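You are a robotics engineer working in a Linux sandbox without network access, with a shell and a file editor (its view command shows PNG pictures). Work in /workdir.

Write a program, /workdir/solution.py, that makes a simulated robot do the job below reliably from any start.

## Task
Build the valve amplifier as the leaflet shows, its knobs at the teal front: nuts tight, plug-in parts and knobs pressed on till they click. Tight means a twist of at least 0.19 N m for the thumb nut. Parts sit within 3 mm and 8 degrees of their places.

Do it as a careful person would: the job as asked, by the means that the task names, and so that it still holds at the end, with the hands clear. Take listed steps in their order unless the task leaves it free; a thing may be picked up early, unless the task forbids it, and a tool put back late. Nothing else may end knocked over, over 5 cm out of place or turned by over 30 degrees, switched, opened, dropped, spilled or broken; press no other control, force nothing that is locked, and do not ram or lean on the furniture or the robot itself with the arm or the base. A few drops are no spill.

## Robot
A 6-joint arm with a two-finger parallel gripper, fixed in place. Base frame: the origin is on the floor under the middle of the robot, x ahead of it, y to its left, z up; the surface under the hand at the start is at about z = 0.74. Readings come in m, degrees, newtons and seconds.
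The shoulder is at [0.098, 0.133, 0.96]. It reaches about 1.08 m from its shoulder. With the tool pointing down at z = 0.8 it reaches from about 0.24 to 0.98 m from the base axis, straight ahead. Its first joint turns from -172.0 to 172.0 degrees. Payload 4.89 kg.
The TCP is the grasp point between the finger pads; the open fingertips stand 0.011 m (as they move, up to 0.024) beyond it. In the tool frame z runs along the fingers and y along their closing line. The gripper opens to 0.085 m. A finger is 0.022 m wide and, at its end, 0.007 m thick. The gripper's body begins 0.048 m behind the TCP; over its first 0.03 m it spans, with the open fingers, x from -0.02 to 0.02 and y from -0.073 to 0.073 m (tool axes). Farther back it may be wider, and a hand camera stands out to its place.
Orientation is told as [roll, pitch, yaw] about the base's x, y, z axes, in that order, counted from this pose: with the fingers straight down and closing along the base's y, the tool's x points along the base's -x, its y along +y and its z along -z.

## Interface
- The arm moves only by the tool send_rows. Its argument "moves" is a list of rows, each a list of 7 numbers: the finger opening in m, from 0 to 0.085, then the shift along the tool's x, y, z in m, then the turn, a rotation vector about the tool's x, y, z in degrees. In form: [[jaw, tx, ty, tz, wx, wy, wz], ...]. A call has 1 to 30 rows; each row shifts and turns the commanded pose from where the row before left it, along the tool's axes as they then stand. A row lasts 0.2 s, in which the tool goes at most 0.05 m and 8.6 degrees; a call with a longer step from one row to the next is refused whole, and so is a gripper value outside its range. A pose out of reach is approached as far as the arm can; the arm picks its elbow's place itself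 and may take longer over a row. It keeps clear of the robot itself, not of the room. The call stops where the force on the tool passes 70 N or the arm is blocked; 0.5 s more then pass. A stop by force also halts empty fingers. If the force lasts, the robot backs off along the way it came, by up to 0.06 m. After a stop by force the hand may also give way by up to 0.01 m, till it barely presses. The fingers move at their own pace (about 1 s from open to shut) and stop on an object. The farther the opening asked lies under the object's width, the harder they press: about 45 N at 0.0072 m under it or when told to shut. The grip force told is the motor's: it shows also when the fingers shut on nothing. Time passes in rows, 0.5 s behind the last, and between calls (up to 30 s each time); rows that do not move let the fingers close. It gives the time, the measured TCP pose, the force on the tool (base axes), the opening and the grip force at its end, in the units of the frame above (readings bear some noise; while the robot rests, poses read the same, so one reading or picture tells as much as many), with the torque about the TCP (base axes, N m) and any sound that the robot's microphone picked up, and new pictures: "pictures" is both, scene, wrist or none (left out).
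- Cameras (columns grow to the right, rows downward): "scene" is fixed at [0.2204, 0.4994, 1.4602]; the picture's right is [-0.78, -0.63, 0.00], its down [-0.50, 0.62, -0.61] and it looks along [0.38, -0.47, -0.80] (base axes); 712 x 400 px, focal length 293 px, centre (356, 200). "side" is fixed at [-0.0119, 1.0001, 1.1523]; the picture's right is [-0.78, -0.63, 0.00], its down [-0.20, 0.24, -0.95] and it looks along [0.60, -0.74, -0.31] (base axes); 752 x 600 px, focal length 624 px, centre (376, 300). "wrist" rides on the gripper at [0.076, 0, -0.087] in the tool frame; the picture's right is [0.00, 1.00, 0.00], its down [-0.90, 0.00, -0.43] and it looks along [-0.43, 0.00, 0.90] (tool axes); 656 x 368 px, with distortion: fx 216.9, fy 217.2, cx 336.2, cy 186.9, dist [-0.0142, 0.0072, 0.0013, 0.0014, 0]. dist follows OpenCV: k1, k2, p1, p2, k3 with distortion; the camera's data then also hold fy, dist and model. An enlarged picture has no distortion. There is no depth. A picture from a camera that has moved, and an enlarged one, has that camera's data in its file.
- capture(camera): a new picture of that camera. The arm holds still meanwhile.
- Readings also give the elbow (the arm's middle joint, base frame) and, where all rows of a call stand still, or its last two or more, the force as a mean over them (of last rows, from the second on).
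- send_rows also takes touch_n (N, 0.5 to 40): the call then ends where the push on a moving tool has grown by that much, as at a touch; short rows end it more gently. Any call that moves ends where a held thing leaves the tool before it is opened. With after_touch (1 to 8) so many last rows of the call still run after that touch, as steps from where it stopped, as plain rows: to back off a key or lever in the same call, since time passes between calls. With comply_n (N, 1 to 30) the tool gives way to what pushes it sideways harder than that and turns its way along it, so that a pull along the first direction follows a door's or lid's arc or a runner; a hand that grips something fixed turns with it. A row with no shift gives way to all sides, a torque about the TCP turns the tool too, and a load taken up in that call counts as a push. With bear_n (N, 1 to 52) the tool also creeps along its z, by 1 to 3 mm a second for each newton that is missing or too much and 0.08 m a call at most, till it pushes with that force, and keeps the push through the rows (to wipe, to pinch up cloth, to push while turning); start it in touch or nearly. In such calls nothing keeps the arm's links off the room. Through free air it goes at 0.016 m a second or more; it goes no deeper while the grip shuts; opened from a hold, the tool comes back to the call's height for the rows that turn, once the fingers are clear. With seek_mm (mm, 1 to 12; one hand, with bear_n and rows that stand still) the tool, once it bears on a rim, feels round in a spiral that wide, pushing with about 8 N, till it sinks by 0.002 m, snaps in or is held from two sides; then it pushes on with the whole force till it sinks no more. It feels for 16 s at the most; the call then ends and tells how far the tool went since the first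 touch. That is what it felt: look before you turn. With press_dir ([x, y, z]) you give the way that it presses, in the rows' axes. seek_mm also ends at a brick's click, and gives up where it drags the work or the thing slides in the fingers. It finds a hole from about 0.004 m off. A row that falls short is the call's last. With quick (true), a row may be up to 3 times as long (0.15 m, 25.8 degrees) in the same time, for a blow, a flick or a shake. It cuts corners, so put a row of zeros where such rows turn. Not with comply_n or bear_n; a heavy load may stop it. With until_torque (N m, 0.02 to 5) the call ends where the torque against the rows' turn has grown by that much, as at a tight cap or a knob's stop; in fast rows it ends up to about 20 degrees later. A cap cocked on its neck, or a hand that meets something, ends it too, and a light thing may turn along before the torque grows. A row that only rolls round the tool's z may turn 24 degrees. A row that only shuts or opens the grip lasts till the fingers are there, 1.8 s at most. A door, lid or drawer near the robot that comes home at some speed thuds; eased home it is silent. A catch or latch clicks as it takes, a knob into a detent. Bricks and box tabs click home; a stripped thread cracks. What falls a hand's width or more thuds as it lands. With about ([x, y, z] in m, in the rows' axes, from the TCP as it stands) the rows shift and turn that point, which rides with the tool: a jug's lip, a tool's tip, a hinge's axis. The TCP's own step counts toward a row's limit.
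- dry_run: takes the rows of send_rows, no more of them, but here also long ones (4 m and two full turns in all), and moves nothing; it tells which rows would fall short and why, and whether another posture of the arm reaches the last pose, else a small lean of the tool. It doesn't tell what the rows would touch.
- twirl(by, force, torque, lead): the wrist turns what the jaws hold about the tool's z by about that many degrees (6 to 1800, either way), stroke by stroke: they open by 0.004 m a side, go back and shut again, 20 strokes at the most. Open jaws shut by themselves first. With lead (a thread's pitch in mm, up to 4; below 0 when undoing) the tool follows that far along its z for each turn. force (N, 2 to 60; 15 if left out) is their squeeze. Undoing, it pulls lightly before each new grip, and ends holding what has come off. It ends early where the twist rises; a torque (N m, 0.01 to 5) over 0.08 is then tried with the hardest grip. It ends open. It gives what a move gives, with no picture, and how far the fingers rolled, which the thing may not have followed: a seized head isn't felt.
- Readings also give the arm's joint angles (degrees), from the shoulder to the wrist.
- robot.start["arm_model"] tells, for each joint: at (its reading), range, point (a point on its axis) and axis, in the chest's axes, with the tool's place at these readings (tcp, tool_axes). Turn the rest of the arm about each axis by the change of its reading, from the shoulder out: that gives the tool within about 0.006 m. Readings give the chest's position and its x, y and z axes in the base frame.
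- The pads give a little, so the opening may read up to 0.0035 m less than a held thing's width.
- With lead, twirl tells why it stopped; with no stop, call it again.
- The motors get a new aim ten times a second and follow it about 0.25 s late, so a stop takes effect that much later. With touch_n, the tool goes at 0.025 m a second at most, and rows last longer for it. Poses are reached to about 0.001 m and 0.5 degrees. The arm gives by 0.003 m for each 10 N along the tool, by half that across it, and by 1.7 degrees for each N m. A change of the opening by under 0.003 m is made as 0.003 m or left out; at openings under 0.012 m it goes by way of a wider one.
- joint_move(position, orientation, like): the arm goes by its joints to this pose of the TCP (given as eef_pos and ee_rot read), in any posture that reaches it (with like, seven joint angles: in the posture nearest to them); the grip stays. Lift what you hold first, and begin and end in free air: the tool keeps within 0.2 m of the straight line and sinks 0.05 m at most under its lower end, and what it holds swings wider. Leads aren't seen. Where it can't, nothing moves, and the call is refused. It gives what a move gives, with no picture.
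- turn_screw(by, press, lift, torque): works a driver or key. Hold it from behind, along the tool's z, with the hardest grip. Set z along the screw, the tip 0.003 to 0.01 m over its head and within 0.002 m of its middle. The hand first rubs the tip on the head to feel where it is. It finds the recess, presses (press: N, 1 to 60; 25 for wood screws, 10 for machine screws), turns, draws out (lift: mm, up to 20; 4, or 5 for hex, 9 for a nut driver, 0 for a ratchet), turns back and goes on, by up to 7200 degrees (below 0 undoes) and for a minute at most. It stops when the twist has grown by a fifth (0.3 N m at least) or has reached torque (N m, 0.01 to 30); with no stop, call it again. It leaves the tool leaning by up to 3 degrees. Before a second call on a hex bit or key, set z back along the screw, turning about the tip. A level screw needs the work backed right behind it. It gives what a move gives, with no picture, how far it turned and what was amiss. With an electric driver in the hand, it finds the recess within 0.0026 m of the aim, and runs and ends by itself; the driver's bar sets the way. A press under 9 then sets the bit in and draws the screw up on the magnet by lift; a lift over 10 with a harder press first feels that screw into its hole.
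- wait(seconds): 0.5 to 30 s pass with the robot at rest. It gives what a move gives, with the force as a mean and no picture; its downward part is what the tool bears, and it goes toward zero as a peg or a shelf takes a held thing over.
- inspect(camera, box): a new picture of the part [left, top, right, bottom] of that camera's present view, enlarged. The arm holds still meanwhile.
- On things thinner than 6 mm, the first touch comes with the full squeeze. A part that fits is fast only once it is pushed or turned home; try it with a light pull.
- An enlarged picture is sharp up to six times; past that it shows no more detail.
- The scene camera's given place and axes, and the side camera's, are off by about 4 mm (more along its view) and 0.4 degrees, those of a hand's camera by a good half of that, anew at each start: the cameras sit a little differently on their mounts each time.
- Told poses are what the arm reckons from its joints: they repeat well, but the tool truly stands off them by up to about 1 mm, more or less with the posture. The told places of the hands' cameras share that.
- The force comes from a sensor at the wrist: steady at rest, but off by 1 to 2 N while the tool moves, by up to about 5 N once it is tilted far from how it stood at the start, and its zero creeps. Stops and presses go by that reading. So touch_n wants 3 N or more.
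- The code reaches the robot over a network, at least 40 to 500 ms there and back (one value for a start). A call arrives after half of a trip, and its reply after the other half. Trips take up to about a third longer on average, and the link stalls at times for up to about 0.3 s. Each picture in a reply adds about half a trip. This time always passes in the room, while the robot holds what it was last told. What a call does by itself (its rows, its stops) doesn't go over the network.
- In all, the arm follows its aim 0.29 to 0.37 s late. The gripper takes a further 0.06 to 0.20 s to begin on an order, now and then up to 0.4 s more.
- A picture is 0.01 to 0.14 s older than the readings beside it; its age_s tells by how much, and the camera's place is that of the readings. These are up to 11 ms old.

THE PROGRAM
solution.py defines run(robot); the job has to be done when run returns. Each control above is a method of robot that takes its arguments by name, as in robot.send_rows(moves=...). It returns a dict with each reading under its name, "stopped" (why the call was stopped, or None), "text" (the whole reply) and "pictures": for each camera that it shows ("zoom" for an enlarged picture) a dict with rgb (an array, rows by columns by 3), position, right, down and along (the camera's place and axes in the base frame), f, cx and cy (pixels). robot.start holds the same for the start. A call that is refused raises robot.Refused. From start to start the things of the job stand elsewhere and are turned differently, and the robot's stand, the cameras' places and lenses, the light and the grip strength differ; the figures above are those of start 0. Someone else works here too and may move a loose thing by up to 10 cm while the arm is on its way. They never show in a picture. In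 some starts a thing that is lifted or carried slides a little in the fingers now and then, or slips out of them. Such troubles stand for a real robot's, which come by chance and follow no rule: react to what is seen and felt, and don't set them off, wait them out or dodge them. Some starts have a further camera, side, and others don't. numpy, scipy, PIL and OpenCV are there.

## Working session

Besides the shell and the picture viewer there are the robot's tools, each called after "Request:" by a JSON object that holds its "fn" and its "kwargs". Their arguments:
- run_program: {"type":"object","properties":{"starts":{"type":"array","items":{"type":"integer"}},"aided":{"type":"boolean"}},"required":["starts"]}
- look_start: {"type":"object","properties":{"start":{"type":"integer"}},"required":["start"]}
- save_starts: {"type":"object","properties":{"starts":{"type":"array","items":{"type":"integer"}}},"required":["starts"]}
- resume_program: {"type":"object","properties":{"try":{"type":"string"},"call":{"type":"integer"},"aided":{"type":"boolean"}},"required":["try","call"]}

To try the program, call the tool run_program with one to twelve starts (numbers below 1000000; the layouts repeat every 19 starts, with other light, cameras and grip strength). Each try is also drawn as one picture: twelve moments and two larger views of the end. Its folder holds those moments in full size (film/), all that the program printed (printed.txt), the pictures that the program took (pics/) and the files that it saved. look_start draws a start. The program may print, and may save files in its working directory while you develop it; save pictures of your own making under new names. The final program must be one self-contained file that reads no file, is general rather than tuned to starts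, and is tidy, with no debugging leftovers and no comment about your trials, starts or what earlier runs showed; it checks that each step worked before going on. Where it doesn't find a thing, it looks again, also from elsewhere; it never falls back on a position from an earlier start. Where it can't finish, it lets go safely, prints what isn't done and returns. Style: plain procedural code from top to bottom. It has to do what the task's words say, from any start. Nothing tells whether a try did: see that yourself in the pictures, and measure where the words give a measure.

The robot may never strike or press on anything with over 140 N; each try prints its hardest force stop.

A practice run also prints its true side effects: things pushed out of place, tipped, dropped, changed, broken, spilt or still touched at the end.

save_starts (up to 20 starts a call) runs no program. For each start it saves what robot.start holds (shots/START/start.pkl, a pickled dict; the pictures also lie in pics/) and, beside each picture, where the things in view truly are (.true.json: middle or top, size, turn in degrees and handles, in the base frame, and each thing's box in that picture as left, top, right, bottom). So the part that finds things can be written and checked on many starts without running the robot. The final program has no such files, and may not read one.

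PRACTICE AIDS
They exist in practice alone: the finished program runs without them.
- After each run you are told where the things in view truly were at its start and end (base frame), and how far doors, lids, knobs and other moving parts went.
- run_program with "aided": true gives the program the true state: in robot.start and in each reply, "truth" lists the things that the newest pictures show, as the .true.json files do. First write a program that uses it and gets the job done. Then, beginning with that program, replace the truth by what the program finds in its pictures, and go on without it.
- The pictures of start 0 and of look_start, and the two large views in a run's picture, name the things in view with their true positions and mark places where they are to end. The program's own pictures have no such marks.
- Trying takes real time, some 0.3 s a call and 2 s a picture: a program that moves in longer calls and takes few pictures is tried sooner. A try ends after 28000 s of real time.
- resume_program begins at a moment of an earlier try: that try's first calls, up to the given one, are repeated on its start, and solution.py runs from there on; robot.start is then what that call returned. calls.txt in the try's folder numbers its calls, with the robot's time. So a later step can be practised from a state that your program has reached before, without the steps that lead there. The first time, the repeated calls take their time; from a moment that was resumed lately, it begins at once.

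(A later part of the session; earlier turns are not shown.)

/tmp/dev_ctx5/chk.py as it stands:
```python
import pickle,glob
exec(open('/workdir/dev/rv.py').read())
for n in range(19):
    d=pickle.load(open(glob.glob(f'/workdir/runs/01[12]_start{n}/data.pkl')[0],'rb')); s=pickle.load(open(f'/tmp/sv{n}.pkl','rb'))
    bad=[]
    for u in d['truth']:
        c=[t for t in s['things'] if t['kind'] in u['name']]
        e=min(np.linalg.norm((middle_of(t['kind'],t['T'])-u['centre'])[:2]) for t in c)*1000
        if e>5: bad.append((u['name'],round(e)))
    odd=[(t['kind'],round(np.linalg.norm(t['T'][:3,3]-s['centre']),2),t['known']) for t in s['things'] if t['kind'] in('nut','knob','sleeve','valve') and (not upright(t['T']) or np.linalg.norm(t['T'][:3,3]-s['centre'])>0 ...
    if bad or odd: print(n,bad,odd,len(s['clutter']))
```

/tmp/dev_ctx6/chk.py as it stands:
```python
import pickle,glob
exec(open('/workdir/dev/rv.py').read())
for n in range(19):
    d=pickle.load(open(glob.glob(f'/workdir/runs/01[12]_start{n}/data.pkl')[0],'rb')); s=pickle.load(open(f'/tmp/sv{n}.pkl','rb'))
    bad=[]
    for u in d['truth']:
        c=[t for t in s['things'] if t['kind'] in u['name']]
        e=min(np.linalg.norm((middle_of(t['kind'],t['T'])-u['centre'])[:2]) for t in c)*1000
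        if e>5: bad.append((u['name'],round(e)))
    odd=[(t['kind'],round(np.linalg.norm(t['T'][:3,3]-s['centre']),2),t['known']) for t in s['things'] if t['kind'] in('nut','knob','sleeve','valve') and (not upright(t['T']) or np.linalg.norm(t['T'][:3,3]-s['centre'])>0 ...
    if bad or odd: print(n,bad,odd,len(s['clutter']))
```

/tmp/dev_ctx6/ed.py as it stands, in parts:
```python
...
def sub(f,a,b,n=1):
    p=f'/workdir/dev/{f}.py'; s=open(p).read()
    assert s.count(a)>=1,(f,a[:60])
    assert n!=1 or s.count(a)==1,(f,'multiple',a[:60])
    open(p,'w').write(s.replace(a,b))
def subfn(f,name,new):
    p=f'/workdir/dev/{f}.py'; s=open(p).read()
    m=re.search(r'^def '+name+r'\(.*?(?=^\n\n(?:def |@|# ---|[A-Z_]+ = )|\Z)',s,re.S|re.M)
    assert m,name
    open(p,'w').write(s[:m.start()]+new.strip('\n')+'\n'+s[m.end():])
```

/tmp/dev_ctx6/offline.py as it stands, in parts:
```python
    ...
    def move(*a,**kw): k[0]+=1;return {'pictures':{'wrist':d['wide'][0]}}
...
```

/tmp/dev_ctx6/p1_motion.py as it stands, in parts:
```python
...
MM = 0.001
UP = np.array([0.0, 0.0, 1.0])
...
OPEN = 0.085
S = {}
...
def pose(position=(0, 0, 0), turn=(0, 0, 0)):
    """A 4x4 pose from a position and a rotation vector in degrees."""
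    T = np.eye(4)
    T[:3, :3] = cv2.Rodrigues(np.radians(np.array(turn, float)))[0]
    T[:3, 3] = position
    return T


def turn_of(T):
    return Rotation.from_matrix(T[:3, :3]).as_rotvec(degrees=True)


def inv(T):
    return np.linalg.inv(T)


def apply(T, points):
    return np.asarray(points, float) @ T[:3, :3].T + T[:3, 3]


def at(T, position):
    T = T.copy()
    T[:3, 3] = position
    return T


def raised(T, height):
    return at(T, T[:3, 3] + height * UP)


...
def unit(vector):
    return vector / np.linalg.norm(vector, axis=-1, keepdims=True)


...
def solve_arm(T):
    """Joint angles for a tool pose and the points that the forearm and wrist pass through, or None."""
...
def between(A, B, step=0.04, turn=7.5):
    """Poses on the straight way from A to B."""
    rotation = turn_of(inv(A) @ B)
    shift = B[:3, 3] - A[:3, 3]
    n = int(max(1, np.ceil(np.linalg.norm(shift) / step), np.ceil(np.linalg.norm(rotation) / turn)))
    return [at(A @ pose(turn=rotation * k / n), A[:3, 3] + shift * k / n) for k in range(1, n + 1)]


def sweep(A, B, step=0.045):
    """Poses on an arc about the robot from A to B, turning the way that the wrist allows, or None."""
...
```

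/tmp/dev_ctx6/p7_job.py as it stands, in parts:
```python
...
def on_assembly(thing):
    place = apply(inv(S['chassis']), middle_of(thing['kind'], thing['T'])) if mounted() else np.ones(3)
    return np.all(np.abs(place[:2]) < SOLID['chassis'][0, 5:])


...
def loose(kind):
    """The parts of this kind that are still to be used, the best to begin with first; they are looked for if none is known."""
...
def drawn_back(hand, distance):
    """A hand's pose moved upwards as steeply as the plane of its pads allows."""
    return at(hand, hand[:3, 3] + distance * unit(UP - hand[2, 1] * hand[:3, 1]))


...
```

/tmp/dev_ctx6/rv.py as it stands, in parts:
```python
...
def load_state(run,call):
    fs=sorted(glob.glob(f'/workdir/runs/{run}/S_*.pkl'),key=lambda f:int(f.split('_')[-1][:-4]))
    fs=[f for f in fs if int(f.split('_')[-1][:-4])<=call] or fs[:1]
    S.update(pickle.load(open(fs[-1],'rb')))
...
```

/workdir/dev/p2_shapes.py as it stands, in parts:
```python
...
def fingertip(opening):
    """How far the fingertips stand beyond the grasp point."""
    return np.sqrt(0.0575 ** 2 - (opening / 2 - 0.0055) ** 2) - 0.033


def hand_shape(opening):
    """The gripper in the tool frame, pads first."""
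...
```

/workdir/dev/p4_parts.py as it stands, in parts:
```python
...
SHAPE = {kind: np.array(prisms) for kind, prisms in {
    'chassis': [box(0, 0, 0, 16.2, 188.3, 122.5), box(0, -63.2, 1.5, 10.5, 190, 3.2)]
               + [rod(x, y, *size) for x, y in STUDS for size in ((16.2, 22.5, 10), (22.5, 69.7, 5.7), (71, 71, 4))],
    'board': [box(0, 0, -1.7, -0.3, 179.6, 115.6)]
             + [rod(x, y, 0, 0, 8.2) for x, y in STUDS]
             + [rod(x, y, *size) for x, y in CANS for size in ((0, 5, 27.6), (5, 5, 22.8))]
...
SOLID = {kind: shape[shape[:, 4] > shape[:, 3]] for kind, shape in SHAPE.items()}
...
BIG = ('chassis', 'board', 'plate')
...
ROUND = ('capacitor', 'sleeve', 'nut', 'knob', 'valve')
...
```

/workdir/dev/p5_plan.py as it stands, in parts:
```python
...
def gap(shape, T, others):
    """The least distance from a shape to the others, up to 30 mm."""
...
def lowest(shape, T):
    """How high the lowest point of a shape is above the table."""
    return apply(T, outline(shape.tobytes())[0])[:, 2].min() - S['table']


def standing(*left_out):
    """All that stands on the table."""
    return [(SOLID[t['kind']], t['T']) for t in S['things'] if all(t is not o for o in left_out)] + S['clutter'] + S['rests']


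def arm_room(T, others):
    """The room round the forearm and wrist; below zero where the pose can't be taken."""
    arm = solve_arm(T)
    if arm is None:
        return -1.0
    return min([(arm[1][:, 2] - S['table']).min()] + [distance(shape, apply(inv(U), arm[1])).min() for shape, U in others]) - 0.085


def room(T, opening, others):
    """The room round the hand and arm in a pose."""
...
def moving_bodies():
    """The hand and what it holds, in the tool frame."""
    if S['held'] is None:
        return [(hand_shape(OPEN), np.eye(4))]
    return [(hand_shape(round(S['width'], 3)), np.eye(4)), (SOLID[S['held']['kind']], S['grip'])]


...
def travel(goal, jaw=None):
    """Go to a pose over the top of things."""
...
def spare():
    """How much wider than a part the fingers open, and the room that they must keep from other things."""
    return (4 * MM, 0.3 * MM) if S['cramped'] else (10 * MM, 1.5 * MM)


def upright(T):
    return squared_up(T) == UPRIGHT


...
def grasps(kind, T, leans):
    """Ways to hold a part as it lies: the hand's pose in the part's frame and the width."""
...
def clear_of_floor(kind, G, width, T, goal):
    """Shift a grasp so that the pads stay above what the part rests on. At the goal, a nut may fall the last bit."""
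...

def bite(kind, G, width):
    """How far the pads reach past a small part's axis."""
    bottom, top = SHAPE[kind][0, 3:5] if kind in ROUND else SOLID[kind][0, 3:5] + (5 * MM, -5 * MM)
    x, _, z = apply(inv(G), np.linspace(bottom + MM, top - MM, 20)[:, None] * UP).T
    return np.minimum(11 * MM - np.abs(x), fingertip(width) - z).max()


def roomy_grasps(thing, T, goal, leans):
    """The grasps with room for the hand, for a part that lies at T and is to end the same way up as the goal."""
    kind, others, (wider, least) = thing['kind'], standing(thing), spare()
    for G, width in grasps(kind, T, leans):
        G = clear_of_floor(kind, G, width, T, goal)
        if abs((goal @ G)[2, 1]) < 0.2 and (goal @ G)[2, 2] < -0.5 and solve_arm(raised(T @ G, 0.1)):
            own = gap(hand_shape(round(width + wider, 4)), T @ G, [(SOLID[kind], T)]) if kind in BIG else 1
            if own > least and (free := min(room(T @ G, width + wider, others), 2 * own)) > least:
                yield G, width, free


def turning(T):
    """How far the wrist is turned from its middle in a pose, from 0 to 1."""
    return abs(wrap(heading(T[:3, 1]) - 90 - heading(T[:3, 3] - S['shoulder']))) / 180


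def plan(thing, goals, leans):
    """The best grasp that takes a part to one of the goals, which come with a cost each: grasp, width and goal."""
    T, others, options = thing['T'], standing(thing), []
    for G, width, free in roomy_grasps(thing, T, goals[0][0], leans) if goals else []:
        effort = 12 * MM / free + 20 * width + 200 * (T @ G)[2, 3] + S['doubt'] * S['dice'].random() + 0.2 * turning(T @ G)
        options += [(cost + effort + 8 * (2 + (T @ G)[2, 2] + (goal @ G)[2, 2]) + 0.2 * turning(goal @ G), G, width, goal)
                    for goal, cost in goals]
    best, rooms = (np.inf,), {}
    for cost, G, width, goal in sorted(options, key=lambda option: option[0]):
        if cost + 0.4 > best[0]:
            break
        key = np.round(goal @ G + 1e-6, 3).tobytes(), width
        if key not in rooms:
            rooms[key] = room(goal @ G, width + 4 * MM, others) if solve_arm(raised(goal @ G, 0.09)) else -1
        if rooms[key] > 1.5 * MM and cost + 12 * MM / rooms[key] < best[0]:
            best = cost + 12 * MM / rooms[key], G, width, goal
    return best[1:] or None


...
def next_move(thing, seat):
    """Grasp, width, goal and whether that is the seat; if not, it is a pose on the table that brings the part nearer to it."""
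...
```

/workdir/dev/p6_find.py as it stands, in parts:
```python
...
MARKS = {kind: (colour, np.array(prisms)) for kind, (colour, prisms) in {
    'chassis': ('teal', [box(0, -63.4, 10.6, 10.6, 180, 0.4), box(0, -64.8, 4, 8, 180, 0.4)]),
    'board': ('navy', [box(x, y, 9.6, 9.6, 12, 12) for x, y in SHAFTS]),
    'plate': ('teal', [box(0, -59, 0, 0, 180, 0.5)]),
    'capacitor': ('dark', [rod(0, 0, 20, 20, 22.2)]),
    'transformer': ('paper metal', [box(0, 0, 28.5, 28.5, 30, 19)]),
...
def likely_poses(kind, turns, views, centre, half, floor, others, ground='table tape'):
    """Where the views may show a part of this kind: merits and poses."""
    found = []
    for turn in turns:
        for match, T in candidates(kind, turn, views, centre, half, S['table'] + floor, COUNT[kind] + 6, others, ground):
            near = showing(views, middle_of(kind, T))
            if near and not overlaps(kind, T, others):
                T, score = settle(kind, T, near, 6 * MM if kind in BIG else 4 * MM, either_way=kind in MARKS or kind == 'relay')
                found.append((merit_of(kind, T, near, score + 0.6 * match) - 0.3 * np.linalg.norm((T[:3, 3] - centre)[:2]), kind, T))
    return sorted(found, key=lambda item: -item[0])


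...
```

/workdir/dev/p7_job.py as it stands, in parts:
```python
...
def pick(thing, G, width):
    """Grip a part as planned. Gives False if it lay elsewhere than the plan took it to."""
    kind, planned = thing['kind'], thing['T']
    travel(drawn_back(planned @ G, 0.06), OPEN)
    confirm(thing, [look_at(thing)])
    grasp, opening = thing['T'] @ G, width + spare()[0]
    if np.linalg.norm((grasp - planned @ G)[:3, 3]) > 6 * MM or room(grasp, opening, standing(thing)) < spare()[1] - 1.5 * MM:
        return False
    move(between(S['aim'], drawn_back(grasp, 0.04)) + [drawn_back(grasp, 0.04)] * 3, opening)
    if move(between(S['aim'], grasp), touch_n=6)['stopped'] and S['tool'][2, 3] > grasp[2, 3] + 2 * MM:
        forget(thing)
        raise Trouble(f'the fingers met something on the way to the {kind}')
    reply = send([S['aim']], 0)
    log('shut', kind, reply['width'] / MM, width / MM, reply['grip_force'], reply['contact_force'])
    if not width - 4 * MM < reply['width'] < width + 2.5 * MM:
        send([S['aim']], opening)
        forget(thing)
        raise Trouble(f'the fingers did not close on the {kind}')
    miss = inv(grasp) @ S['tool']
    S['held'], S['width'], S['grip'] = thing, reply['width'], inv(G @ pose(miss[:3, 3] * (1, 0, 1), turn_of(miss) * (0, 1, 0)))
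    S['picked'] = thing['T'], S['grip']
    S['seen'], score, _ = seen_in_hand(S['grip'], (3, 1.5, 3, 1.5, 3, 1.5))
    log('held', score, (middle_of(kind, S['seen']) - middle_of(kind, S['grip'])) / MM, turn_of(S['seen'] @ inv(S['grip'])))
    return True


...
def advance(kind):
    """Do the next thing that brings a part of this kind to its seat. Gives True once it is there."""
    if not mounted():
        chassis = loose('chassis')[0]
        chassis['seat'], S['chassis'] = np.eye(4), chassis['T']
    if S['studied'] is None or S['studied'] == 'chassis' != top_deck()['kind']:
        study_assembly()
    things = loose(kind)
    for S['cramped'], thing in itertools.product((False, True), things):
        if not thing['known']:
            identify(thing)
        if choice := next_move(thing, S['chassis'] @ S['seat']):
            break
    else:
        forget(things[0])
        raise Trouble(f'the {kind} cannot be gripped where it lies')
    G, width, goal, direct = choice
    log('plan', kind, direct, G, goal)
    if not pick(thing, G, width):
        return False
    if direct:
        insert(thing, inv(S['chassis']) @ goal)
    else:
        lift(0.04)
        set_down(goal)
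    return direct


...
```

```bash
cd /workdir; cat dev/rv.py dev/ed.py dev/build.py dev/inject.py; ls runs | tail -15; ls runs/032_start82 | head -30; grep -n "trouble\|DONE" runs/032_start82/log.txt | head -30
```

```text
# dev: rebuild views from a run's pictures
import json,glob,pickle
exec(open('/workdir/dev/devlib.py').read())
exec(open('/workdir/dev/p7_job.py').read())
log=lambda *a:None
snap=lambda *a:None
snap_face=lambda *a:None
def load_state(run,call):
    fs=sorted(glob.glob(f'/workdir/runs/{run}/S_*.pkl'),key=lambda f:int(f.split('_')[-1][:-4]))
    fs=[f for f in fs if int(f.split('_')[-1][:-4])<=call] or fs[:1]
    S.update(pickle.load(open(fs[-1],'rb')))
def pic_of(run,call):
    calls=[int(l.split()[0]) for l in open(f'/workdir/runs/{run}/calls.txt') if 'inspect' in l]
    fs=sorted(glob.glob(f'/workdir/runs/{run}/pics/*_zoom.png'),key=lambda f:int(f.split('/')[-1].split('_')[0]))
    return fs[calls.index(call)]
def load_view(run,call,opening=0.085):
    f=pic_of(run,call)
    j=json.load(open(f[:-3]+'json'))
    j['rgb']=cv2.imread(f)[...,::-1].copy()
    S['reply']={'width':opening}
    return make_view(j,True)
import re
def sub(f,a,b,n=1):
    p=f'/workdir/dev/{f}.py'; s=open(p).read()
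    assert s.count(a)>=1,(f,a[:60])
    assert n!=1 or s.count(a)==1,(f,'multiple',a[:60])
    open(p,'w').write(s.replace(a,b))
def subfn(f,name,new):
    p=f'/workdir/dev/{f}.py'; s=open(p).read()
    m=re.search(r'^def '+name+r'\(.*?(?=^\n\n(?:def |@|# ---|[A-Z_]+ = )|\Z)',s,re.S|re.M)
    assert m,name
    open(p,'w').write(s[:m.start()]+new.strip('\n')+'\n'+s[m.end():])
import sys,re
parts=['p1_motion','p2_shapes','p3_fit','p4_parts','p5_plan','p6_find','p7_job']
src=''.join(open(f'/workdir/dev/{p}.py').read() for p in parts)
if 'final' in sys.argv:
    src=''.join(l for l in src.splitlines(True) if not re.match(r'\s*(log|snap|snap_face)\(',l))
else:
    src+=open('/workdir/dev/p0_debug.py').read()
    if len(sys.argv)>1: src+=open(sys.argv[1]).read()
open('/workdir/solution.py','w').write(src)
compile(src,'solution','exec')
print(len(src.splitlines()),'lines')

# dev: drop things on purpose
_st = {'lift': None, 'left': None, 'rng': None, 'step': None}
RATE = {'board': 0.3, 'plate': 0.3}
def INJECT(robot, kw):
    if _st['rng'] is None:
        _st['rng'] = np.random.default_rng(int(abs(robot.start['pictures']['scene']['position'][0]) * 1e6) + int(robot.start['pictures']['scene']['rgb'][::9, ::9].sum()))
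    rng = _st['rng']
    if S['held'] is not None and _st['lift'] is not S['picked']:
        _st['lift'] = S['picked']
        fresh = _st['step'] != (S['kind'], S['seat'].tobytes())
        _st['left'] = rng.uniform(0.05, 0.55) if fresh and rng.random() < RATE.get(S['kind'], 0.4) else None
    if S['held'] is None or _st['left'] is None or 'bear_n' in kw:
        return robot.send_rows(**kw)
    rows = kw['moves']
    for i, row in enumerate(rows):
        _st['left'] -= np.linalg.norm(row[1:4])
        if _st['left'] < 0:
            _st['left'], _st['step'] = None, (S['kind'], S['seat'].tobytes())
            more = (rows[i:i + 3] + [[0] * 7] * 3)[:3]
            if i > 26:
                robot.send_rows(moves=rows[:i]); S['calls'] += 1; rows, i = rows[i:], 0
            r = robot.send_rows(**dict(kw, moves=rows[:i] + [[S['width'] + 0.008, *m[1:]] for m in more]))
            log('INJECTED', S['kind'], inv(S['chassis']) @ pose(np.array(r['eef_pos']) - (0, 0, 0.024)))
            return dict(r, stopped='the held thing left the tool')
    return robot.send_rows(**kw)
031_start73
031_start74
031_start75
032_start77
032_start79
032_start80
032_start82
032_start83
032_start85
032_start86
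032_start87
032_start89
032_start90
032_start91
032_start93
S_106.pkl
S_164.pkl
S_175.pkl
S_236.pkl
S_247.pkl
S_308.pkl
S_319.pkl
S_365.pkl
S_381.pkl
S_402.pkl
S_472.pkl
S_481.pkl
S_509.pkl
S_524.pkl
S_53.pkl
S_533.pkl
S_576.pkl
S_585.pkl
S_594.pkl
S_633.pkl
S_66.pkl
S_67.pkl
S_674.pkl
S_68.pkl
S_69.pkl
S_70.pkl
S_71.pkl
S_713.pkl
S_72.pkl
S_73.pkl
33:   125 c53 trouble the board slipped out of the fingers
40:   156 c66 trouble there is no free way
42:   161 c67 trouble there is no free way
44:   166 c68 trouble there is no free way
46:   170 c69 trouble there is no free way
48:   175 c70 trouble there is no free way
50:   180 c71 trouble there is no free way
52:   185 c72 trouble there is no free way
54:   190 c73 trouble there is no free way
57:   208 c78 trouble the fingers met something on the way to the board
70:   281 c106 DONE board
95:   389 c164 DONE capacitor
103:   408 c175 trouble the capacitor slipped out of the fingers
131:   532 c236 DONE capacitor
140:   550 c247 trouble the transformer slipped out of the fingers
171:   684 c308 DONE transformer
179:   712 c319 trouble the regulator slipped out of the fingers
200:   804 c365 DONE regulator
212:   841 c381 trouble the relay slipped out of the fingers
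222:   879 c402 trouble the fingers did not close on the relay
256:  1023 c472 DONE relay
263:  1040 c481 trouble the sleeve slipped out of the fingers
275:  1093 c509 DONE sleeve
283:  1121 c524 DONE sleeve
290:  1138 c533 trouble the sleeve slipped out of the fingers
308:  1214 c576 DONE sleeve
315:  1233 c585 trouble the sleeve slipped out of the fingers
322:  1249 c594 trouble the sleeve is not where it was
329:  1317 c633 trouble the sleeve is not where it was
336:  1384 c674 trouble the sleeve cannot be gripped where it lies
```

```bash
cd /workdir; sed -n 30,70p runs/032_start82/log.txt | cut -c1-220; cat > /tmp/r82.py <<'E'
exec(open('/workdir/dev/rv.py').read())
load_state('032_start82',66)
b=[t for t in S['things'] if t['kind']=='board'][0]
S['cramped']=False
c=next_move(b,S['chassis']@S['seat'])
G,w,goal,d=c
B=drawn_back(b['T']@G,0.06)
print(np.round(B,3), solve_arm(B)[0], 'aim',np.round(S['aim'][:3,3],3), solve_arm(S['aim'])[0])
bodies, others = moving_bodies(), standing(S['held'])
A=S['aim']
for height in (0.1,0.14,0.2,0.3):
    ends = [raised(T, max(0, height - min(lowest(shape, T @ G) for shape, G in bodies))) for T in (A, B)]
    way = sweep(*ends)
    if way is None: print(height,'none'); continue
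    print(height,[round(arm_room(P,others),3) for P in way])
    checked = [P for one, other in zip([ends[0]] + way, way) for P in between(one, other, 0.02, 10)]
    print(min(min(gap(shape, P @ G, others), lowest(shape, P @ G)) for P in checked for shape, G in bodies))
E
python3 /tmp/r82.py
```

```text
   117 c50 held 0.90 [0.02 0.10 0.0034] [-0.02 -0.04 0.09]
   119 c51 INJECTED board <-93.1 -71.4 144.1|-0.0 -0.0 -94.4>
   119 c52    ! send_rows {'stopped': 'the held thing left the tool'}
   125 c53 trouble the board slipped out of the fingers
   138 c62 on assembly [[0.51 <-0.8 -0.4 11.2|0.2 0.2 0.2>] [0.49 <0.7 -0.8 18.5|-1.3 -0.2 -0.5>] [0.48 <-0.2 -0.4 36.8|-0.1 0.8 -0.2>]]
   138 c62 askew [[1.19 <597.8 443.5 790.6|-10.4 31.3 34.8>] [1.19 <598.0 443.6 790.3|-10.4 31.3 34.8>] [0.84 <590.5 441.9 841.4|-62.9 -91.0 -74.6>]]
   138 c62 found board 1.19 <598.0 443.6 790.3|-10.4 31.3 34.8>
   138 c62   truth [1.08 -0.98 0.0005] {'centre': [0.607, 0.452, 0.81], 'size': [0.18, 0.116, 0.052], 'yaw': 36.0, 'tilt': 33, 'foot_top_z': [0.74, 0.881]}
   156 c66 confirm board 0.86 1 [-0.57 0.41 -0.19] [0.44 0.31 0.84]
   156 c66 plan board True <25.0 -1.0 31.0|127.3 -127.3 -0.0> <510.5 499.5 765.6|0.0 0.0 94.4>
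   156 c66 trouble there is no free way
   161 c67 plan board True <25.0 -1.0 31.0|137.9 115.7 0.0> <510.5 499.5 765.6|0.0 0.0 94.4>
   161 c67 trouble there is no free way
   166 c68 plan board True <25.0 -1.0 31.0|147.4 103.2 0.0> <510.5 499.5 765.6|0.0 0.0 94.4>
   166 c68 trouble there is no free way
   170 c69 plan board True <25.0 -1.0 31.0|137.9 -115.7 0.0> <510.5 499.5 765.6|0.0 0.0 94.4>
   170 c69 trouble there is no free way
   175 c70 plan board True <25.0 -1.0 31.0|127.3 127.3 0.0> <510.5 499.5 765.6|0.0 0.0 94.4>
   175 c70 trouble there is no free way
   180 c71 plan board True <25.0 -1.0 31.0|127.3 -127.3 -0.0> <510.5 499.5 765.6|0.0 0.0 94.4>
   180 c71 trouble there is no free way
   185 c72 plan board True <25.0 -1.0 36.0|127.3 -127.3 -0.0> <510.5 499.5 765.6|0.0 0.0 94.4>
   185 c72 trouble there is no free way
   190 c73 plan board True <25.0 -1.0 36.0|127.3 -127.3 -0.0> <510.5 499.5 765.6|0.0 0.0 94.4>
   190 c73 trouble there is no free way
   195 c74 plan board True <25.0 -1.0 31.0|163.1 76.1 0.0> <510.5 499.5 765.6|0.0 0.0 94.4>
   205 c76 confirm board 0.92 1 [0.62 0.41 0.10] [0.43 0.32 0.84]
   208 c78 trouble the fingers met something on the way to the board
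   225 c87 on assembly [[0.58 <0.8 -0.1 10.1|-0.7 -0.8 -0.3>] [0.56 <-1.4 -0.4 39.5|-0.5 1.6 -0.3>] [0.56 <-0.3 -0.1 19.2|-0.2 0.8 0.1>]]
   225 c87 askew [[1.04 <588.8 449.0 792.3|-9.5 33.1 30.4>] [0.86 <588.4 448.0 796.2|-14.0 35.3 32.8>] [1.04 <588.8 449.0 792.3|-9.5 33.1 30.4>]]
   225 c87 found board 1.04 <588.8 449.0 792.3|-9.5 33.1 30.4>
   225 c87   truth [0.84 -0.16 -0.35] {'centre': [0.599, 0.456, 0.812], 'size': [0.18, 0.116, 0.052], 'yaw': 31.0, 'tilt': 34, 'foot_top_z': [0.74, 0.884]}
   244 c91 confirm board 0.87 1 [-0.19 0.40 -0.26] [0.48 0.29 0.83]
   244 c91 plan board True <25.0 -1.0 36.0|163.1 76.1 0.0> <510.5 499.5 765.6|0.0 0.0 94.4>
   255 c93 confirm board 0.92 1 [0.50 0.80 0.40] [0.48 0.29 0.83]
   261 c96 shut board 26.40 26.80 36.00 [-1.00 -1.40 1.20]
   261 c97 held 0.92 [-0.32 0.24 -0.0137] [-0.02 0.58 -0.16]
   267 c100 deck 0.87 <-0.3 0.3 -0.0|-0.0 0.0 -0.0>
   270 c102 grip board 0.93 0.92 [0.06 -0.03 0.20] [0.15 -0.16 0.04]
   278 c104 lower 0.30 [-1.10 -0.90 1.00] True
   281 c106 DONE boardTraceback (most recent call last):
  File "/tmp/r82.py", line 8, in <module>
    print(np.round(B,3), solve_arm(B)[0], 'aim',np.round(S['aim'][:3,3],3), solve_arm(S['aim'])[0])
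                         ~~~~~~~~~~~~^^^
TypeError: 'NoneType' object is not subscriptable
```

```bash
cd /workdir; cat > /tmp/r82.py <<'E'
exec(open('/workdir/dev/rv.py').read())
load_state('032_start82',66)
b=[t for t in S['things'] if t['kind']=='board'][0]
S['cramped']=False
c=next_move(b,S['chassis']@S['seat'])
G,w,goal,d=c
import inspect
src=open('/workdir/dev/p1_motion.py').read()
for P in (b['T']@G, raised(b['T']@G,0.1), drawn_back(b['T']@G,0.06),drawn_back(b['T']@G,0.03)):
    r=solve_arm(P)
    print(np.round(P[:3,3],3), None if r is None else np.round(r[0]))
print(S['limits'])
E
python3 /tmp/r82.py
```

```text
[0.629 0.465 0.803] [30. 65. 36. 69. 93. 95.]
[0.629 0.465 0.903] [30. 63. 27. 57. 93. 95.]
[0.658 0.478 0.854] None
[0.643 0.472 0.828] [30. 68. 27. 62. 93. 95.]
[[-170.  170.]
 [ -95.  112.]
 [   2.  164.]
 [ -66.  273.]
 [-170.  170.]
 [-175.  175.]]
```

```bash
cd /workdir; cat > /tmp/e1.py <<'E'
exec(open('/workdir/dev/ed.py').read())
sub('p6_find',"either_way=kind in MARKS or kind == 'relay')","either_way=kind in (*MARKS, 'relay', 'valve'))")
subfn('p5_plan','roomy_grasps','''
def drawn_back(T, G, distance):
    """The hand's pose before a grasp: as nearly above the part at T as the plane of the pads allows."""
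    hand, up = T @ G, T[:3, 2] if upright(T) else UP
    return at(hand, hand[:3, 3] + distance * unit(up - (up @ hand[:3, 1]) * hand[:3, 1]))


def roomy_grasps(thing, T, goal, leans):
    """The grasps with room for the hand, for a part that lies at T and is to end the same way up as the goal."""
    kind, others, (wider, least) = thing['kind'], standing(thing), spare()
    for G, width in grasps(kind, T, leans):
        G = clear_of_floor(kind, G, width, T, goal)
        level = abs((goal @ G)[2, 1]) < 0.2 and (goal @ G)[2, 2] < -0.5
        if level and bite(kind, G, width) > 1.2 * MM and solve_arm(raised(T @ G, 0.1)) and solve_arm(drawn_back(T, G, 0.06)):
            own = gap(hand_shape(round(width + wider, 4)), T @ G, [(SOLID[kind], T)]) if kind in BIG else 1
            if own > least and (free := min(room(T @ G, width + wider, others), 2 * own)) > least:
                yield G, width, free
''')
subfn('p5_plan','bite','''
def bite(kind, G, width):
    """How far the pads reach past a part's axis."""
    if kind in BIG:
        return 11 * MM
    bottom, top = SHAPE[kind][0, 3:5] if kind in ROUND else SOLID[kind][0, 3:5] + (5 * MM, -5 * MM)
    x, _, z = apply(inv(G), np.linspace(bottom + MM, top - MM, 20)[:, None] * UP).T
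    return np.minimum(11 * MM - np.abs(x), fingertip(width) - z).max()
''')
sub('p5_plan',"        effort = 12 * MM / free + 20 * width + 200 * (T @ G)[2, 3] + S['doubt'] * S['dice'].random() + 0.2 * turning(T @ G)\n",
"        effort = 12 * MM / free + 4 * MM / bite(thing['kind'], G, width) + 20 * width + 200 * (T @ G)[2, 3]\n        effort += S['doubt'] * S['dice'].random() + 0.2 * turning(T @ G)\n")
subfn('p7_job','drawn_back','XXXX')
sub('p7_job','XXXX\n\n\n','')
sub('p7_job',"travel(drawn_back(planned @ G, 0.06), OPEN)","travel(drawn_back(planned, G, 0.06), OPEN)")
sub('p7_job',"    move(between(S['aim'], drawn_back(grasp, 0.04)) + [drawn_back(grasp, 0.04)] * 3, opening)\n","    ready = drawn_back(thing['T'], G, 0.04)\n    move(between(S['aim'], ready) + [ready] * 3, opening)\n")
sub('p7_job',"    things = loose(kind)\n","    things = loose(kind)\n    things = things[:1] if on_assembly(things[0]) else things\n")
E
python3 /tmp/e1.py; python3 dev/build.py; cat dev/offline.py; grep -n "trouble\|DONE" runs/032_start80/log.txt | tail -8;  grep -n "trouble\|DONE" runs/032_start93/log.txt | tail -5; grep -n "trouble\|DONE" runs/032_start83/log.txt | tail -15
```

```text
1754 lines
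import sys,glob,pickle,os,time
os.makedirs('/tmp/off',exist_ok=True);os.chdir('/tmp/off')
exec(open('/workdir/solution.py').read())
np.set_printoptions(precision=3,suppress=True,linewidth=200)
def log(*a): pass
def setup(n):
    d=pickle.load(open(glob.glob(f'/workdir/runs/01[12]_start{n}/data.pkl')[0],'rb'))
    class R: start=d['start']
    S.clear();S.update(robot=R, things=[], clutter=[], rests=[], kind='board', lost={}, refuted=[], held=None, jaw=OPEN, table=0.74, tint=np.array([85.0, 115.0, 140.0]),twist=np.eye(4), certainty=np.diag(np.array([1.5, 1.5, 4, 0.4, 0.4, 0.4]) ** -2.0), looks=1, surveys=0, studied=None,dice=np.random.default_rng(0),doubt=0,cramped=False,misled=0)
    learn_arm(d['start']);note(d['start']);return d
def do_survey(n):
    global move,take_tiles
    d=setup(n);m0=move;k=[0]
    def move(*a,**kw): k[0]+=1;return {'pictures':{'wrist':d['wide'][0]}}
    take_tiles=lambda places:[make_view(p,True) for p in d['tiles']]
    t=t1=time.time();survey();c=S['centre'];move=m0
    tc=np.mean([t['centre'] for t in d['truth'] if t['name'] in('amplifier board','top plate','amplifier chassis')],0)
    L=[T for s,T in S['clutter'] if s is SOLID['leaflet']]
    pl=[t for t in S['things'] if t['kind']=='plate'][0]
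    print(n,'kit err',round(np.linalg.norm((c-tc)[:2])*1000),'looks',k[0],'things',len(S['things']),'leaf',[np.round(apply(inv(yawed(T[:3,3],heading(T[:3,0]))),pl['T'][:3,3])*1000) for T in L],'t',round(t1-t),round(time.time()-t1))
    print('   ',[(t['kind'][:3],squared_up(t['T']),round(min(np.linalg.norm(middle_of(t['kind'],t['T'])-u['centre']) for u in d['truth'])*1000,1)) for t in S['things'] if t['kind'] in BLOCKS])
    pickle.dump({k:S[k] for k in ('things','clutter','rests','bare','twist','centre')},open(f'/tmp/sv{n}.pkl','wb'))
rt=lambda a,b: route(a,b) or detour(a,b)
def do_plan(n,turn=0):
    setup(n);S.update(pickle.load(open(f'/tmp/sv{n}.pkl','rb')));S['aim']=hand_pose(S['centre']*(.7,.7,0)+(0,0,1.05),heading(S['centre']))
    ch=loose('chassis')[0];ch['seat']=np.eye(4);S['chassis']=ch['T'];out=[];t0=time.time();tr=0
    for t in S['things']:
        if t['kind'] in('relay','capacitor','regulator'): t['T']=yawed(middle_of(t['kind'],t['T']),turn)@pose(-middle_of(t['kind'],t['T']))@t['T'] if turn%180==0 or t['kind']=='relay' else t['T']
    for kind,*p in STEPS:
        seat=pose(np.array(p)*MM);s=kind[:3]
        for i in range(5):
            th=loose(kind)[0]
            try: G,w,goal,direct=next_move(th,S['chassis']@seat)
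            except TypeError as e: s+='!!';break
            lean=np.degrees(np.arccos(np.clip(-(th['T']@G)[2,2],-1,1)));fr=room(th['T']@G,w+.014,standing(th))*1000;fg=room(goal@G,w+.004,standing(th))*1000
            if lean>5 or not direct or min(fr,fg)<3: s+=f"({lean:.0f},{fr:.0f},{fg:.0f})"
            t1=time.time()
            if rt(S['aim'],raised(th['T']@G,.06)) is None: s+='?a'
            S.update(held=th,grip=inv(G),width=w)
            if rt(raised(th['T']@G,.04),raised(goal@G,FITS[kind][0]*MM if direct else .025)) is None: s+='?b'
            tr+=time.time()-t1
            S['held']=None;th['T']=goal;S['aim']=S['tool']=raised(goal@G,.06)
            if direct: th['seat']=inv(S['chassis'])@goal;break
        if len(s)>3: out.append(s)
    print(n,f't{time.time()-t0:.0f}/{tr:.0f}',' '.join(out),flush=True)
if __name__=='__main__':
    for n in range(int(sys.argv[2]),19,2):
        do_survey(n) if sys.argv[1]=='s' else do_plan(n,int(sys.argv[3]))
82:   354 c156 trouble the capacitor slipped out of the fingers
95:   400 c181 DONE capacitor
108:   438 c201 DONE transformer
122:   497 c226 trouble the regulator slipped out of the fingers
143:   593 c272 DONE regulator
167:   677 c310 DONE relay
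175:   707 c325 DONE sleeve
182:   724 c334 trouble the sleeve slipped out of the fingers
377:  2048 c795 trouble the valve is not where it was
384:  2113 c834 trouble the valve is not where it was
409:  2265 c910 DONE valve
429:  2341 c947 DONE valve
436:  2357 c956 trouble the knob slipped out of the fingers
278:  1339 c533 trouble the nut slipped out of the fingers
297:  1572 c579 DONE nut
332:  1918 c664 DONE nut
333:  1918 c664 trouble the nut cannot be gripped where it lies
341:  1967 c683 trouble the fingers did not close on the nut
346:  1996 c696 trouble the nut cannot be gripped where it lies
352:  2027 c709 trouble the nut is not where it was
360:  2126 c754 trouble the fingers did not close on the nut
365:  2210 c795 trouble the nut is not where it was
385:  2331 c856 trouble no nut is to be seen
403:  2399 c885 trouble no nut is to be seen
421:  2466 c912 trouble no nut is to be seen
439:  2551 c943 trouble the nut is not where it was
460:  2700 c1010 trouble the nut is not where it was
480:  2827 c1073 trouble no nut is to be seen
```

```bash
cd /workdir; ls runs/032_start80/S_* | tail -3; sed -n 182,196p runs/032_start80/log.txt | cut -c1-200;  sed -n 436,448p runs/032_start93/log.txt | cut -c1-200; sed -n 325,346p runs/032_start83/log.txt | cut -c1-200; (python3 dev/offline.py s 0 > /tmp/s0.txt 2>&1 & python3 dev/offline.py s 1 > /tmp/s1.txt 2>&1; wait); cat /tmp/s0.txt /tmp/s1.txt | grep kit
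```

```text
runs/032_start80/S_334.pkl
runs/032_start80/S_54.pkl
runs/032_start80/S_82.pkl
   724 c334 trouble the sleeve slipped out of the fingers
   737 c343 on assembly [[1.18 <6.5 12.9 -0.3|-0.1 -0.3 49.1>] [1.05 <0.2 -1.1 14.4|-1.0 0.0 0.0>] [1.01 <-0.0 -1.0 19.8|-0.2 0.7 0.0>]]
   737 c343 askew [[1.14 <506.5 372.9 766.8|-12.8 12.8 -57.7>] [0.89 <778.9 326.0 759.8|95.0 -53.3 -12.8>]]
   737 c343 found sleeve 1.18 <516.4 375.6 765.1|-0.2 -0.2 0.1>
   737 c343   truth [0.30 -0.37 0.11] {'centre': [0.516, 0.376, 0.782], 'size': [0.015, 0.015, 0.034], 'yaw': 170.0, 'tilt': 0, 'foot_top_z': [0.765, 0.799]}
   750 c347 confirm sleeve 0.71 1 [-0.56 0.26 0.06] [0.0032 -0.0037 1.00]
   750 c347 plan sleeve False <0.0 0.0 41.5|142.8 -109.6 0.0> <568.9 324.6 740.5|-0.0 -0.0 -100.0>
   758 c349 confirm sleeve 0.98 1 [-0.93 0.74 0.0000] [-0.0000 -0.0000 1.00]
   766 c352 shut sleeve 14.70 15.00 38.60 [-0.80 0.50 -0.20]
   766 c353 held 0.81 [-0.28 0.24 0.39] [-0.26 0.09 0.0035]
   776 c356 lower -0.56 [0.00 0.10 0.00] True
   790 c362 confirm sleeve 0.79 1 [-0.79 0.24 0.0000] [0.0000 -0.0000 1.00]
   790 c362 plan sleeve False <0.0 0.0 41.5|109.6 -142.8 -0.0> <568.9 324.6 740.5|0.0 0.0 -80.0>
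   797 c364 confirm sleeve 0.92 1 [0.36 0.20 -0.0000] [-0.0000 -0.0000 1.00]
   804 c367 shut sleeve 14.10 15.00 39.20 [0.20 0.50 0.20]
  2357 c956 trouble the knob slipped out of the fingers
  2369 c965 on assembly [[1.07 <-2.0 7.9 11.2|-90.7 52.5 90.6>] [0.98 <-8.2 15.7 15.3|125.5 128.1 -2.8>] [0.93 <-8.1 15.0 -1.4|0.5 2.7 90.9>]]
  2369 c965 askew [[0.92 <582.6 378.7 825.9|-91.6 122.9 13.6>] [0.92 <578.1 375.7 822.2|-92.7 -44.1 -147.6>] [0.93 <566.9 299.9 809.4|-115.7 -34.2 96.1>]]
  2369 c965 found knob 1.07 <577.8 379.1 814.2|-22.7 88.0 22.7>
  2369 c965   truth [-0.0192 -0.88 2.16] {'centre': [0.585, 0.384, 0.812], 'size': [0.021, 0.021, 0.016], 'yaw': -70.0, 'tilt': 86, 'foot_top_z': [0.798, 0.826]}
  2381 c969 askew 0.59 0.42 <581.2 379.0 807.3|-53.4 29.1 60.4>
  2381 c969 confirm knob 0.59 1 [0.29 0.56 -1.68] [0.87 0.50 0.0135]
  2381 c969 plan knob False <0.0 0.0 28.3|0.0 180.0 0.0> <424.0 391.4 739.9|0.0 0.0 40.0>
  2393 c971 confirm knob 0.83 1 [0.54 1.61 0.0000] [0.0000 0.0000 1.00]
  2399 c974 shut knob 20.50 21.00 34.40 [0.00 -1.20 2.00]
  2399 c975 held 0.84 [0.09 0.27 -0.15] [-0.02 0.13 0.0011]
  2406 c978 lower 0.06 [-0.20 -1.30 2.40] True
  2417 c984 confirm knob 0.78 1 [-0.34 -0.02 0.0000] [0.0000 -0.0000 1.00]
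  1778 c647 twirl 450.00 None <0.2 0.6 3.2|0.2 -0.5 90.3> 37.20
  1815 c650 twirl 450.00 None <0.5 -0.1 1.4|-0.3 -0.4 89.6> 37.20
  1851 c653 twirl 450.00 None <0.2 0.1 1.0|-0.4 -0.2 90.2> 37.60
  1888 c656 twirl 450.00 None <0.5 1.3 1.1|-0.3 -0.4 90.2> 37.60
  1893 c659    ! twirl {'stopped': 'the twist at the wrist rose to the torque asked for'}
  1910 c659 twirl 73.00 the twist at the wrist rose to the torque asked for <0.2 0.3 0.0|-0.1 -0.0 35.5> 37.20
  1914 c662 nut 0.88 <-0.6 0.0 -0.3|0.4 -0.1 0.0>
  1918 c664 DONE nut
  1918 c664 trouble the nut cannot be gripped where it lies
  1936 c673 on assembly [[0.29 <-0.3 -0.7 9.7|-0.2 0.1 0.0>] [0.28 <-0.6 0.6 0.9|-0.2 0.0 -0.0>]]
  1936 c673 askew [[1.08 <441.2 172.2 737.1|0.5 -4.4 78.8>] [0.65 <301.4 30.9 757.0|78.8 34.0 -37.8>] [0.72 <719.5 32.0 755.1|74.1 40.2 -46.0>]]
  1936 c673 found nut 1.08 <441.2 172.2 737.1|0.5 -4.4 78.8>
  1948 c677 confirm nut 0.86 1 [-0.49 -0.04 2.99] [0.0135 0.0166 -1.00]
  1948 c677 plan nut False <-8.6 0.0 -22.5|0.0 30.0 0.0> <561.9 135.7 754.2|31.3 -177.3 -0.0>
  1957 c679 confirm nut 0.99 0.07 [0.17 -0.20 0.0000] [0.0135 0.0167 -1.00]
  1964 c682 shut nut 0.00 24.40 33.30 [-1.30 -2.20 3.60]
  1967 c683 trouble the fingers did not close on the nut
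  1984 c692 on assembly [[0.29 <-0.7 -0.5 8.9|0.3 -0.1 -0.0>] [0.28 <-0.4 -0.0 0.9|0.3 0.5 0.0>]]
  1984 c692 askew [[0.91 <441.7 173.4 736.7|2.9 3.5 -128.3>] [0.64 <293.2 17.6 756.3|-62.5 82.2 78.0>] [0.68 <686.0 31.7 756.2|58.0 69.5 -81.0>]]
  1984 c692 found nut 0.91 <441.7 173.4 736.7|2.9 3.5 -128.3>
  1996 c696 confirm nut 0.85 1 [-0.45 -0.11 3.60] [0.0065 0.0142 -1.00]
  1996 c696 trouble the nut cannot be gripped where it lies
0 kit err 5 looks 1 things 22 leaf [array([ 61., -85.,  21.])] t 0 34
2 kit err 3 looks 1 things 22 leaf [array([ 79., -85.,  16.])] t 0 31
4 kit err 2 looks 1 things 22 leaf [array([ 23., -94.,  17.])] t 0 31
6 kit err 4 looks 1 things 22 leaf [array([  53., -114.,   18.])] t 0 35
8 kit err 4 looks 1 things 22 leaf [array([ 27., -95.,  17.])] t 0 33
10 kit err 2 looks 1 things 22 leaf [array([ 50., -88.,  17.])] t 0 32
12 kit err 2 looks 1 things 22 leaf [array([ 43., -92.,  17.])] t 0 34
14 kit err 4 looks 1 things 22 leaf [array([ 44., -97.,  16.])] t 0 32
16 kit err 2 looks 1 things 22 leaf [array([  38., -130.,   21.])] t 0 44
18 kit err 3 looks 1 things 22 leaf [array([ 36., -97.,  16.])] t 0 28
1 kit err 6 looks 1 things 22 leaf [array([  50., -118.,   18.])] t 0 30
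3 kit err 3 looks 1 things 22 leaf [array([ -12., -108.,   16.])] t 0 27
5 kit err 3 looks 1 things 22 leaf [array([ 43., -93.,  18.])] t 0 33
7 kit err 3 looks 1 things 22 leaf [array([ 30., -89.,  12.])] t 0 34
9 kit err 1 looks 1 things 22 leaf [array([ 11., -85.,  17.])] t 0 36
11 kit err 2 looks 1 things 22 leaf [array([ 48., -83.,  19.])] t 0 31
13 kit err 2 looks 1 things 22 leaf [array([  32., -101.,   17.])] t 0 29
15 kit err 1 looks 1 things 22 leaf [array([ 38., -81.,  15.])] t 0 31
17 kit err 4 looks 1 things 22 leaf [array([  44., -102.,   15.])] t 0 42
```

```bash
cd /workdir; (python3 dev/offline.py p 0 0 > /tmp/p0.txt 2>&1 & python3 dev/offline.py p 1 0 > /tmp/p1.txt 2>&1; wait); cat /tmp/p0.txt /tmp/p1.txt | cut -c1-230; python3 dev/chk.py 2>&1 | tail -22 | cut -c1-200
cat > /tmp/t1.py <<'E'
exec(open('/workdir/dev/rv.py').read())
def test(run,call,kind,T):
    load_state(run,call)
    S['things']=[t for t in S['things'] if not(t['kind']==kind and t['seat'] is None and np.linalg.norm(t['T'][:3,3]-T[:3,3])<0.02)]
    th={'kind':kind,'T':T,'seat':None,'known':True}; S['things'].append(th)
    for S['cramped'] in (False,True):
        c=next_move(th,S['chassis']@S['seat'])
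        print(run,kind,S['cramped'],None if c is None else (np.round(c[0][:3,3]*1000,1),np.round(turn_of(c[0])),c[3],round(bite(kind,c[0],c[1])*1000,1),round(room(T@c[0],c[1]+spare()[0],standing(th))*1000,1)))
test('032_start80',334,'sleeve',pose((.5164-.0005,.3756+.0003,.7651)))
test('032_start93',956,'knob',pose((.5781,.3797,.8125),(-22.7,88,22.7)))
test('032_start83',683,'nut',pose((.4412,.1722,.7541),(180,0,0)))
E
python3 /tmp/t1.py
```

```text
0 t31/5 boa(15,8,13) cap(45,8,7) cap(0,10,8)(55,7,7) reg(55,7,8)(0,20,3) rel(0,8,7)(45,8,7)(0,18,3)
2 t31/5 cap(0,9,8)(45,8,7) cap(0,10,8)(55,7,7) reg(35,8,7)(0,20,3) rel(55,7,7)(0,18,3)
4 t37/9 cap(55,7,7) cap(55,7,7) reg(35,8,7)(0,20,3) rel(45,8,7)(0,18,3)
6 t26/6 boa(15,7,13) cap(0,10,8)(45,8,7) cap(0,9,8)(45,8,7) reg(55,7,8)(0,20,3) rel(35,8,7)(0,18,3)
8 t24/4 cap(55,7,7) cap(35,8,7) reg(45,8,7)(0,20,3) rel(55,7,7)(0,18,3)
10 t22/5 boa(23,25,17) cap(0,6,8)(55,7,7) cap(15,8,7)(55,7,7) reg(35,8,7)(0,20,3) rel(35,8,7)(0,18,3) pla(15,8,13)
12 t36/6 cap(0,7,8)(55,7,7) cap(55,7,7) reg(15,8,7)(45,8,7)(0,20,3) rel(0,8,7)(55,7,7)(0,18,3)
14 t43/9 boa(25,8,16) cap(0,10,8)(55,7,7) cap(0,9,8)(45,8,7) reg(45,8,7)(0,20,3) rel(0,5,7)(55,7,7)(0,18,3) pla(15,7,13)
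16 t37/7 cap(0,10,8)(55,7,7) cap(15,8,7)(55,7,7) reg(55,7,8)(0,20,3) rel(45,6,7)(0,18,3) sle(15,20,19)
18 t27/5 cap(45,1,7) cap(15,8,7)(55,7,7) reg(55,7,8)(0,20,3) rel(55,7,7)(0,18,3)
1 t32/8 boa(22,25,17) cap(0,7,8)(45,8,7) cap(35,4,7) tra(23,14,12) reg(35,8,7)(0,20,3) rel(0,8,7)(45,8,7)(0,18,3)
3 t29/4 boa(8,6,21) cap(45,8,7) cap(55,7,7) reg(55,7,8)(0,11,3) rel(55,7,7)(0,18,3) val(15,22,26)
5 t34/7 cap(45,8,7) cap(0,9,8)(45,8,7) reg(45,4,7)(0,20,3) rel(55,7,7)(0,18,3)
7 t19/5 boa(12,7,14) cap(35,7,7) cap(45,7,7) reg(0,8,7)(45,8,7)(0,20,3) rel(35,8,7)(0,18,3)
9 t25/5 boa(15,6,13) cap(45,8,7) cap(55,7,7) tra(15,15,13) reg(45,8,7)(45,8,7)(0,20,3) rel(35,3,7)(0,18,3)
11 t30/6 cap(0,8,8)(55,7,7) cap(45,8,7) reg(35,8,7)(0,20,3) rel(45,8,7)(0,18,3) sle(15,20,19)
13 t28/7 boa(23,10,17) cap(0,9,8)(45,8,7) cap(45,8,7) tra(15,15,13) reg(45,8,7)(0,20,3) rel(55,7,7)(0,18,3)
15 t46/9 boa(15,6,13) cap(0,9,8)(45,8,7) cap(0,10,8)(45,7,7) reg(0,8,7)(55,7,8)(0,20,3) rel(55,7,7)(0,18,3)
17 t45/7 boa(13,9,18) cap(0,10,8)(55,7,7) cap(45,8,7) reg(0,8,7)(55,7,8)(0,20,3) rel(0,8,7)(55,7,7)(0,18,3)
1 [('amplifier chassis', 5), ('radio valve', 7), ('radio valve', 6)] [] 13
7 [('amplifier board', 6), ('spacer sleeve', 5), ('transformer', 5), ('finned regulator', 7), ('can capacitor', 5), ('control knob', 6), ('control knob', 5)] [] 9
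14 [('radio valve', 5)] [] 14
032_start80 sleeve False None
032_start80 sleeve True (array([-4.3, -2.5, 41.5]), array([  47., -174.,   -0.]), True, np.float64(6.0), np.float64(2.2))
032_start93 knob False None
032_start93 knob True (array([-21.3,   0. ,  -1.7]), array([ 0., 90.,  0.]), False, np.float64(3.0), np.float64(1.1))
032_start83 nut False (array([  0. ,  14. , -11.4]), array([ 43.,  43., -82.]), False, np.float64(3.1), np.float64(4.4))
032_start83 nut True (array([  0. ,  14. , -11.4]), array([ 43.,  43., -82.]), False, np.float64(3.1), np.float64(4.0))
```

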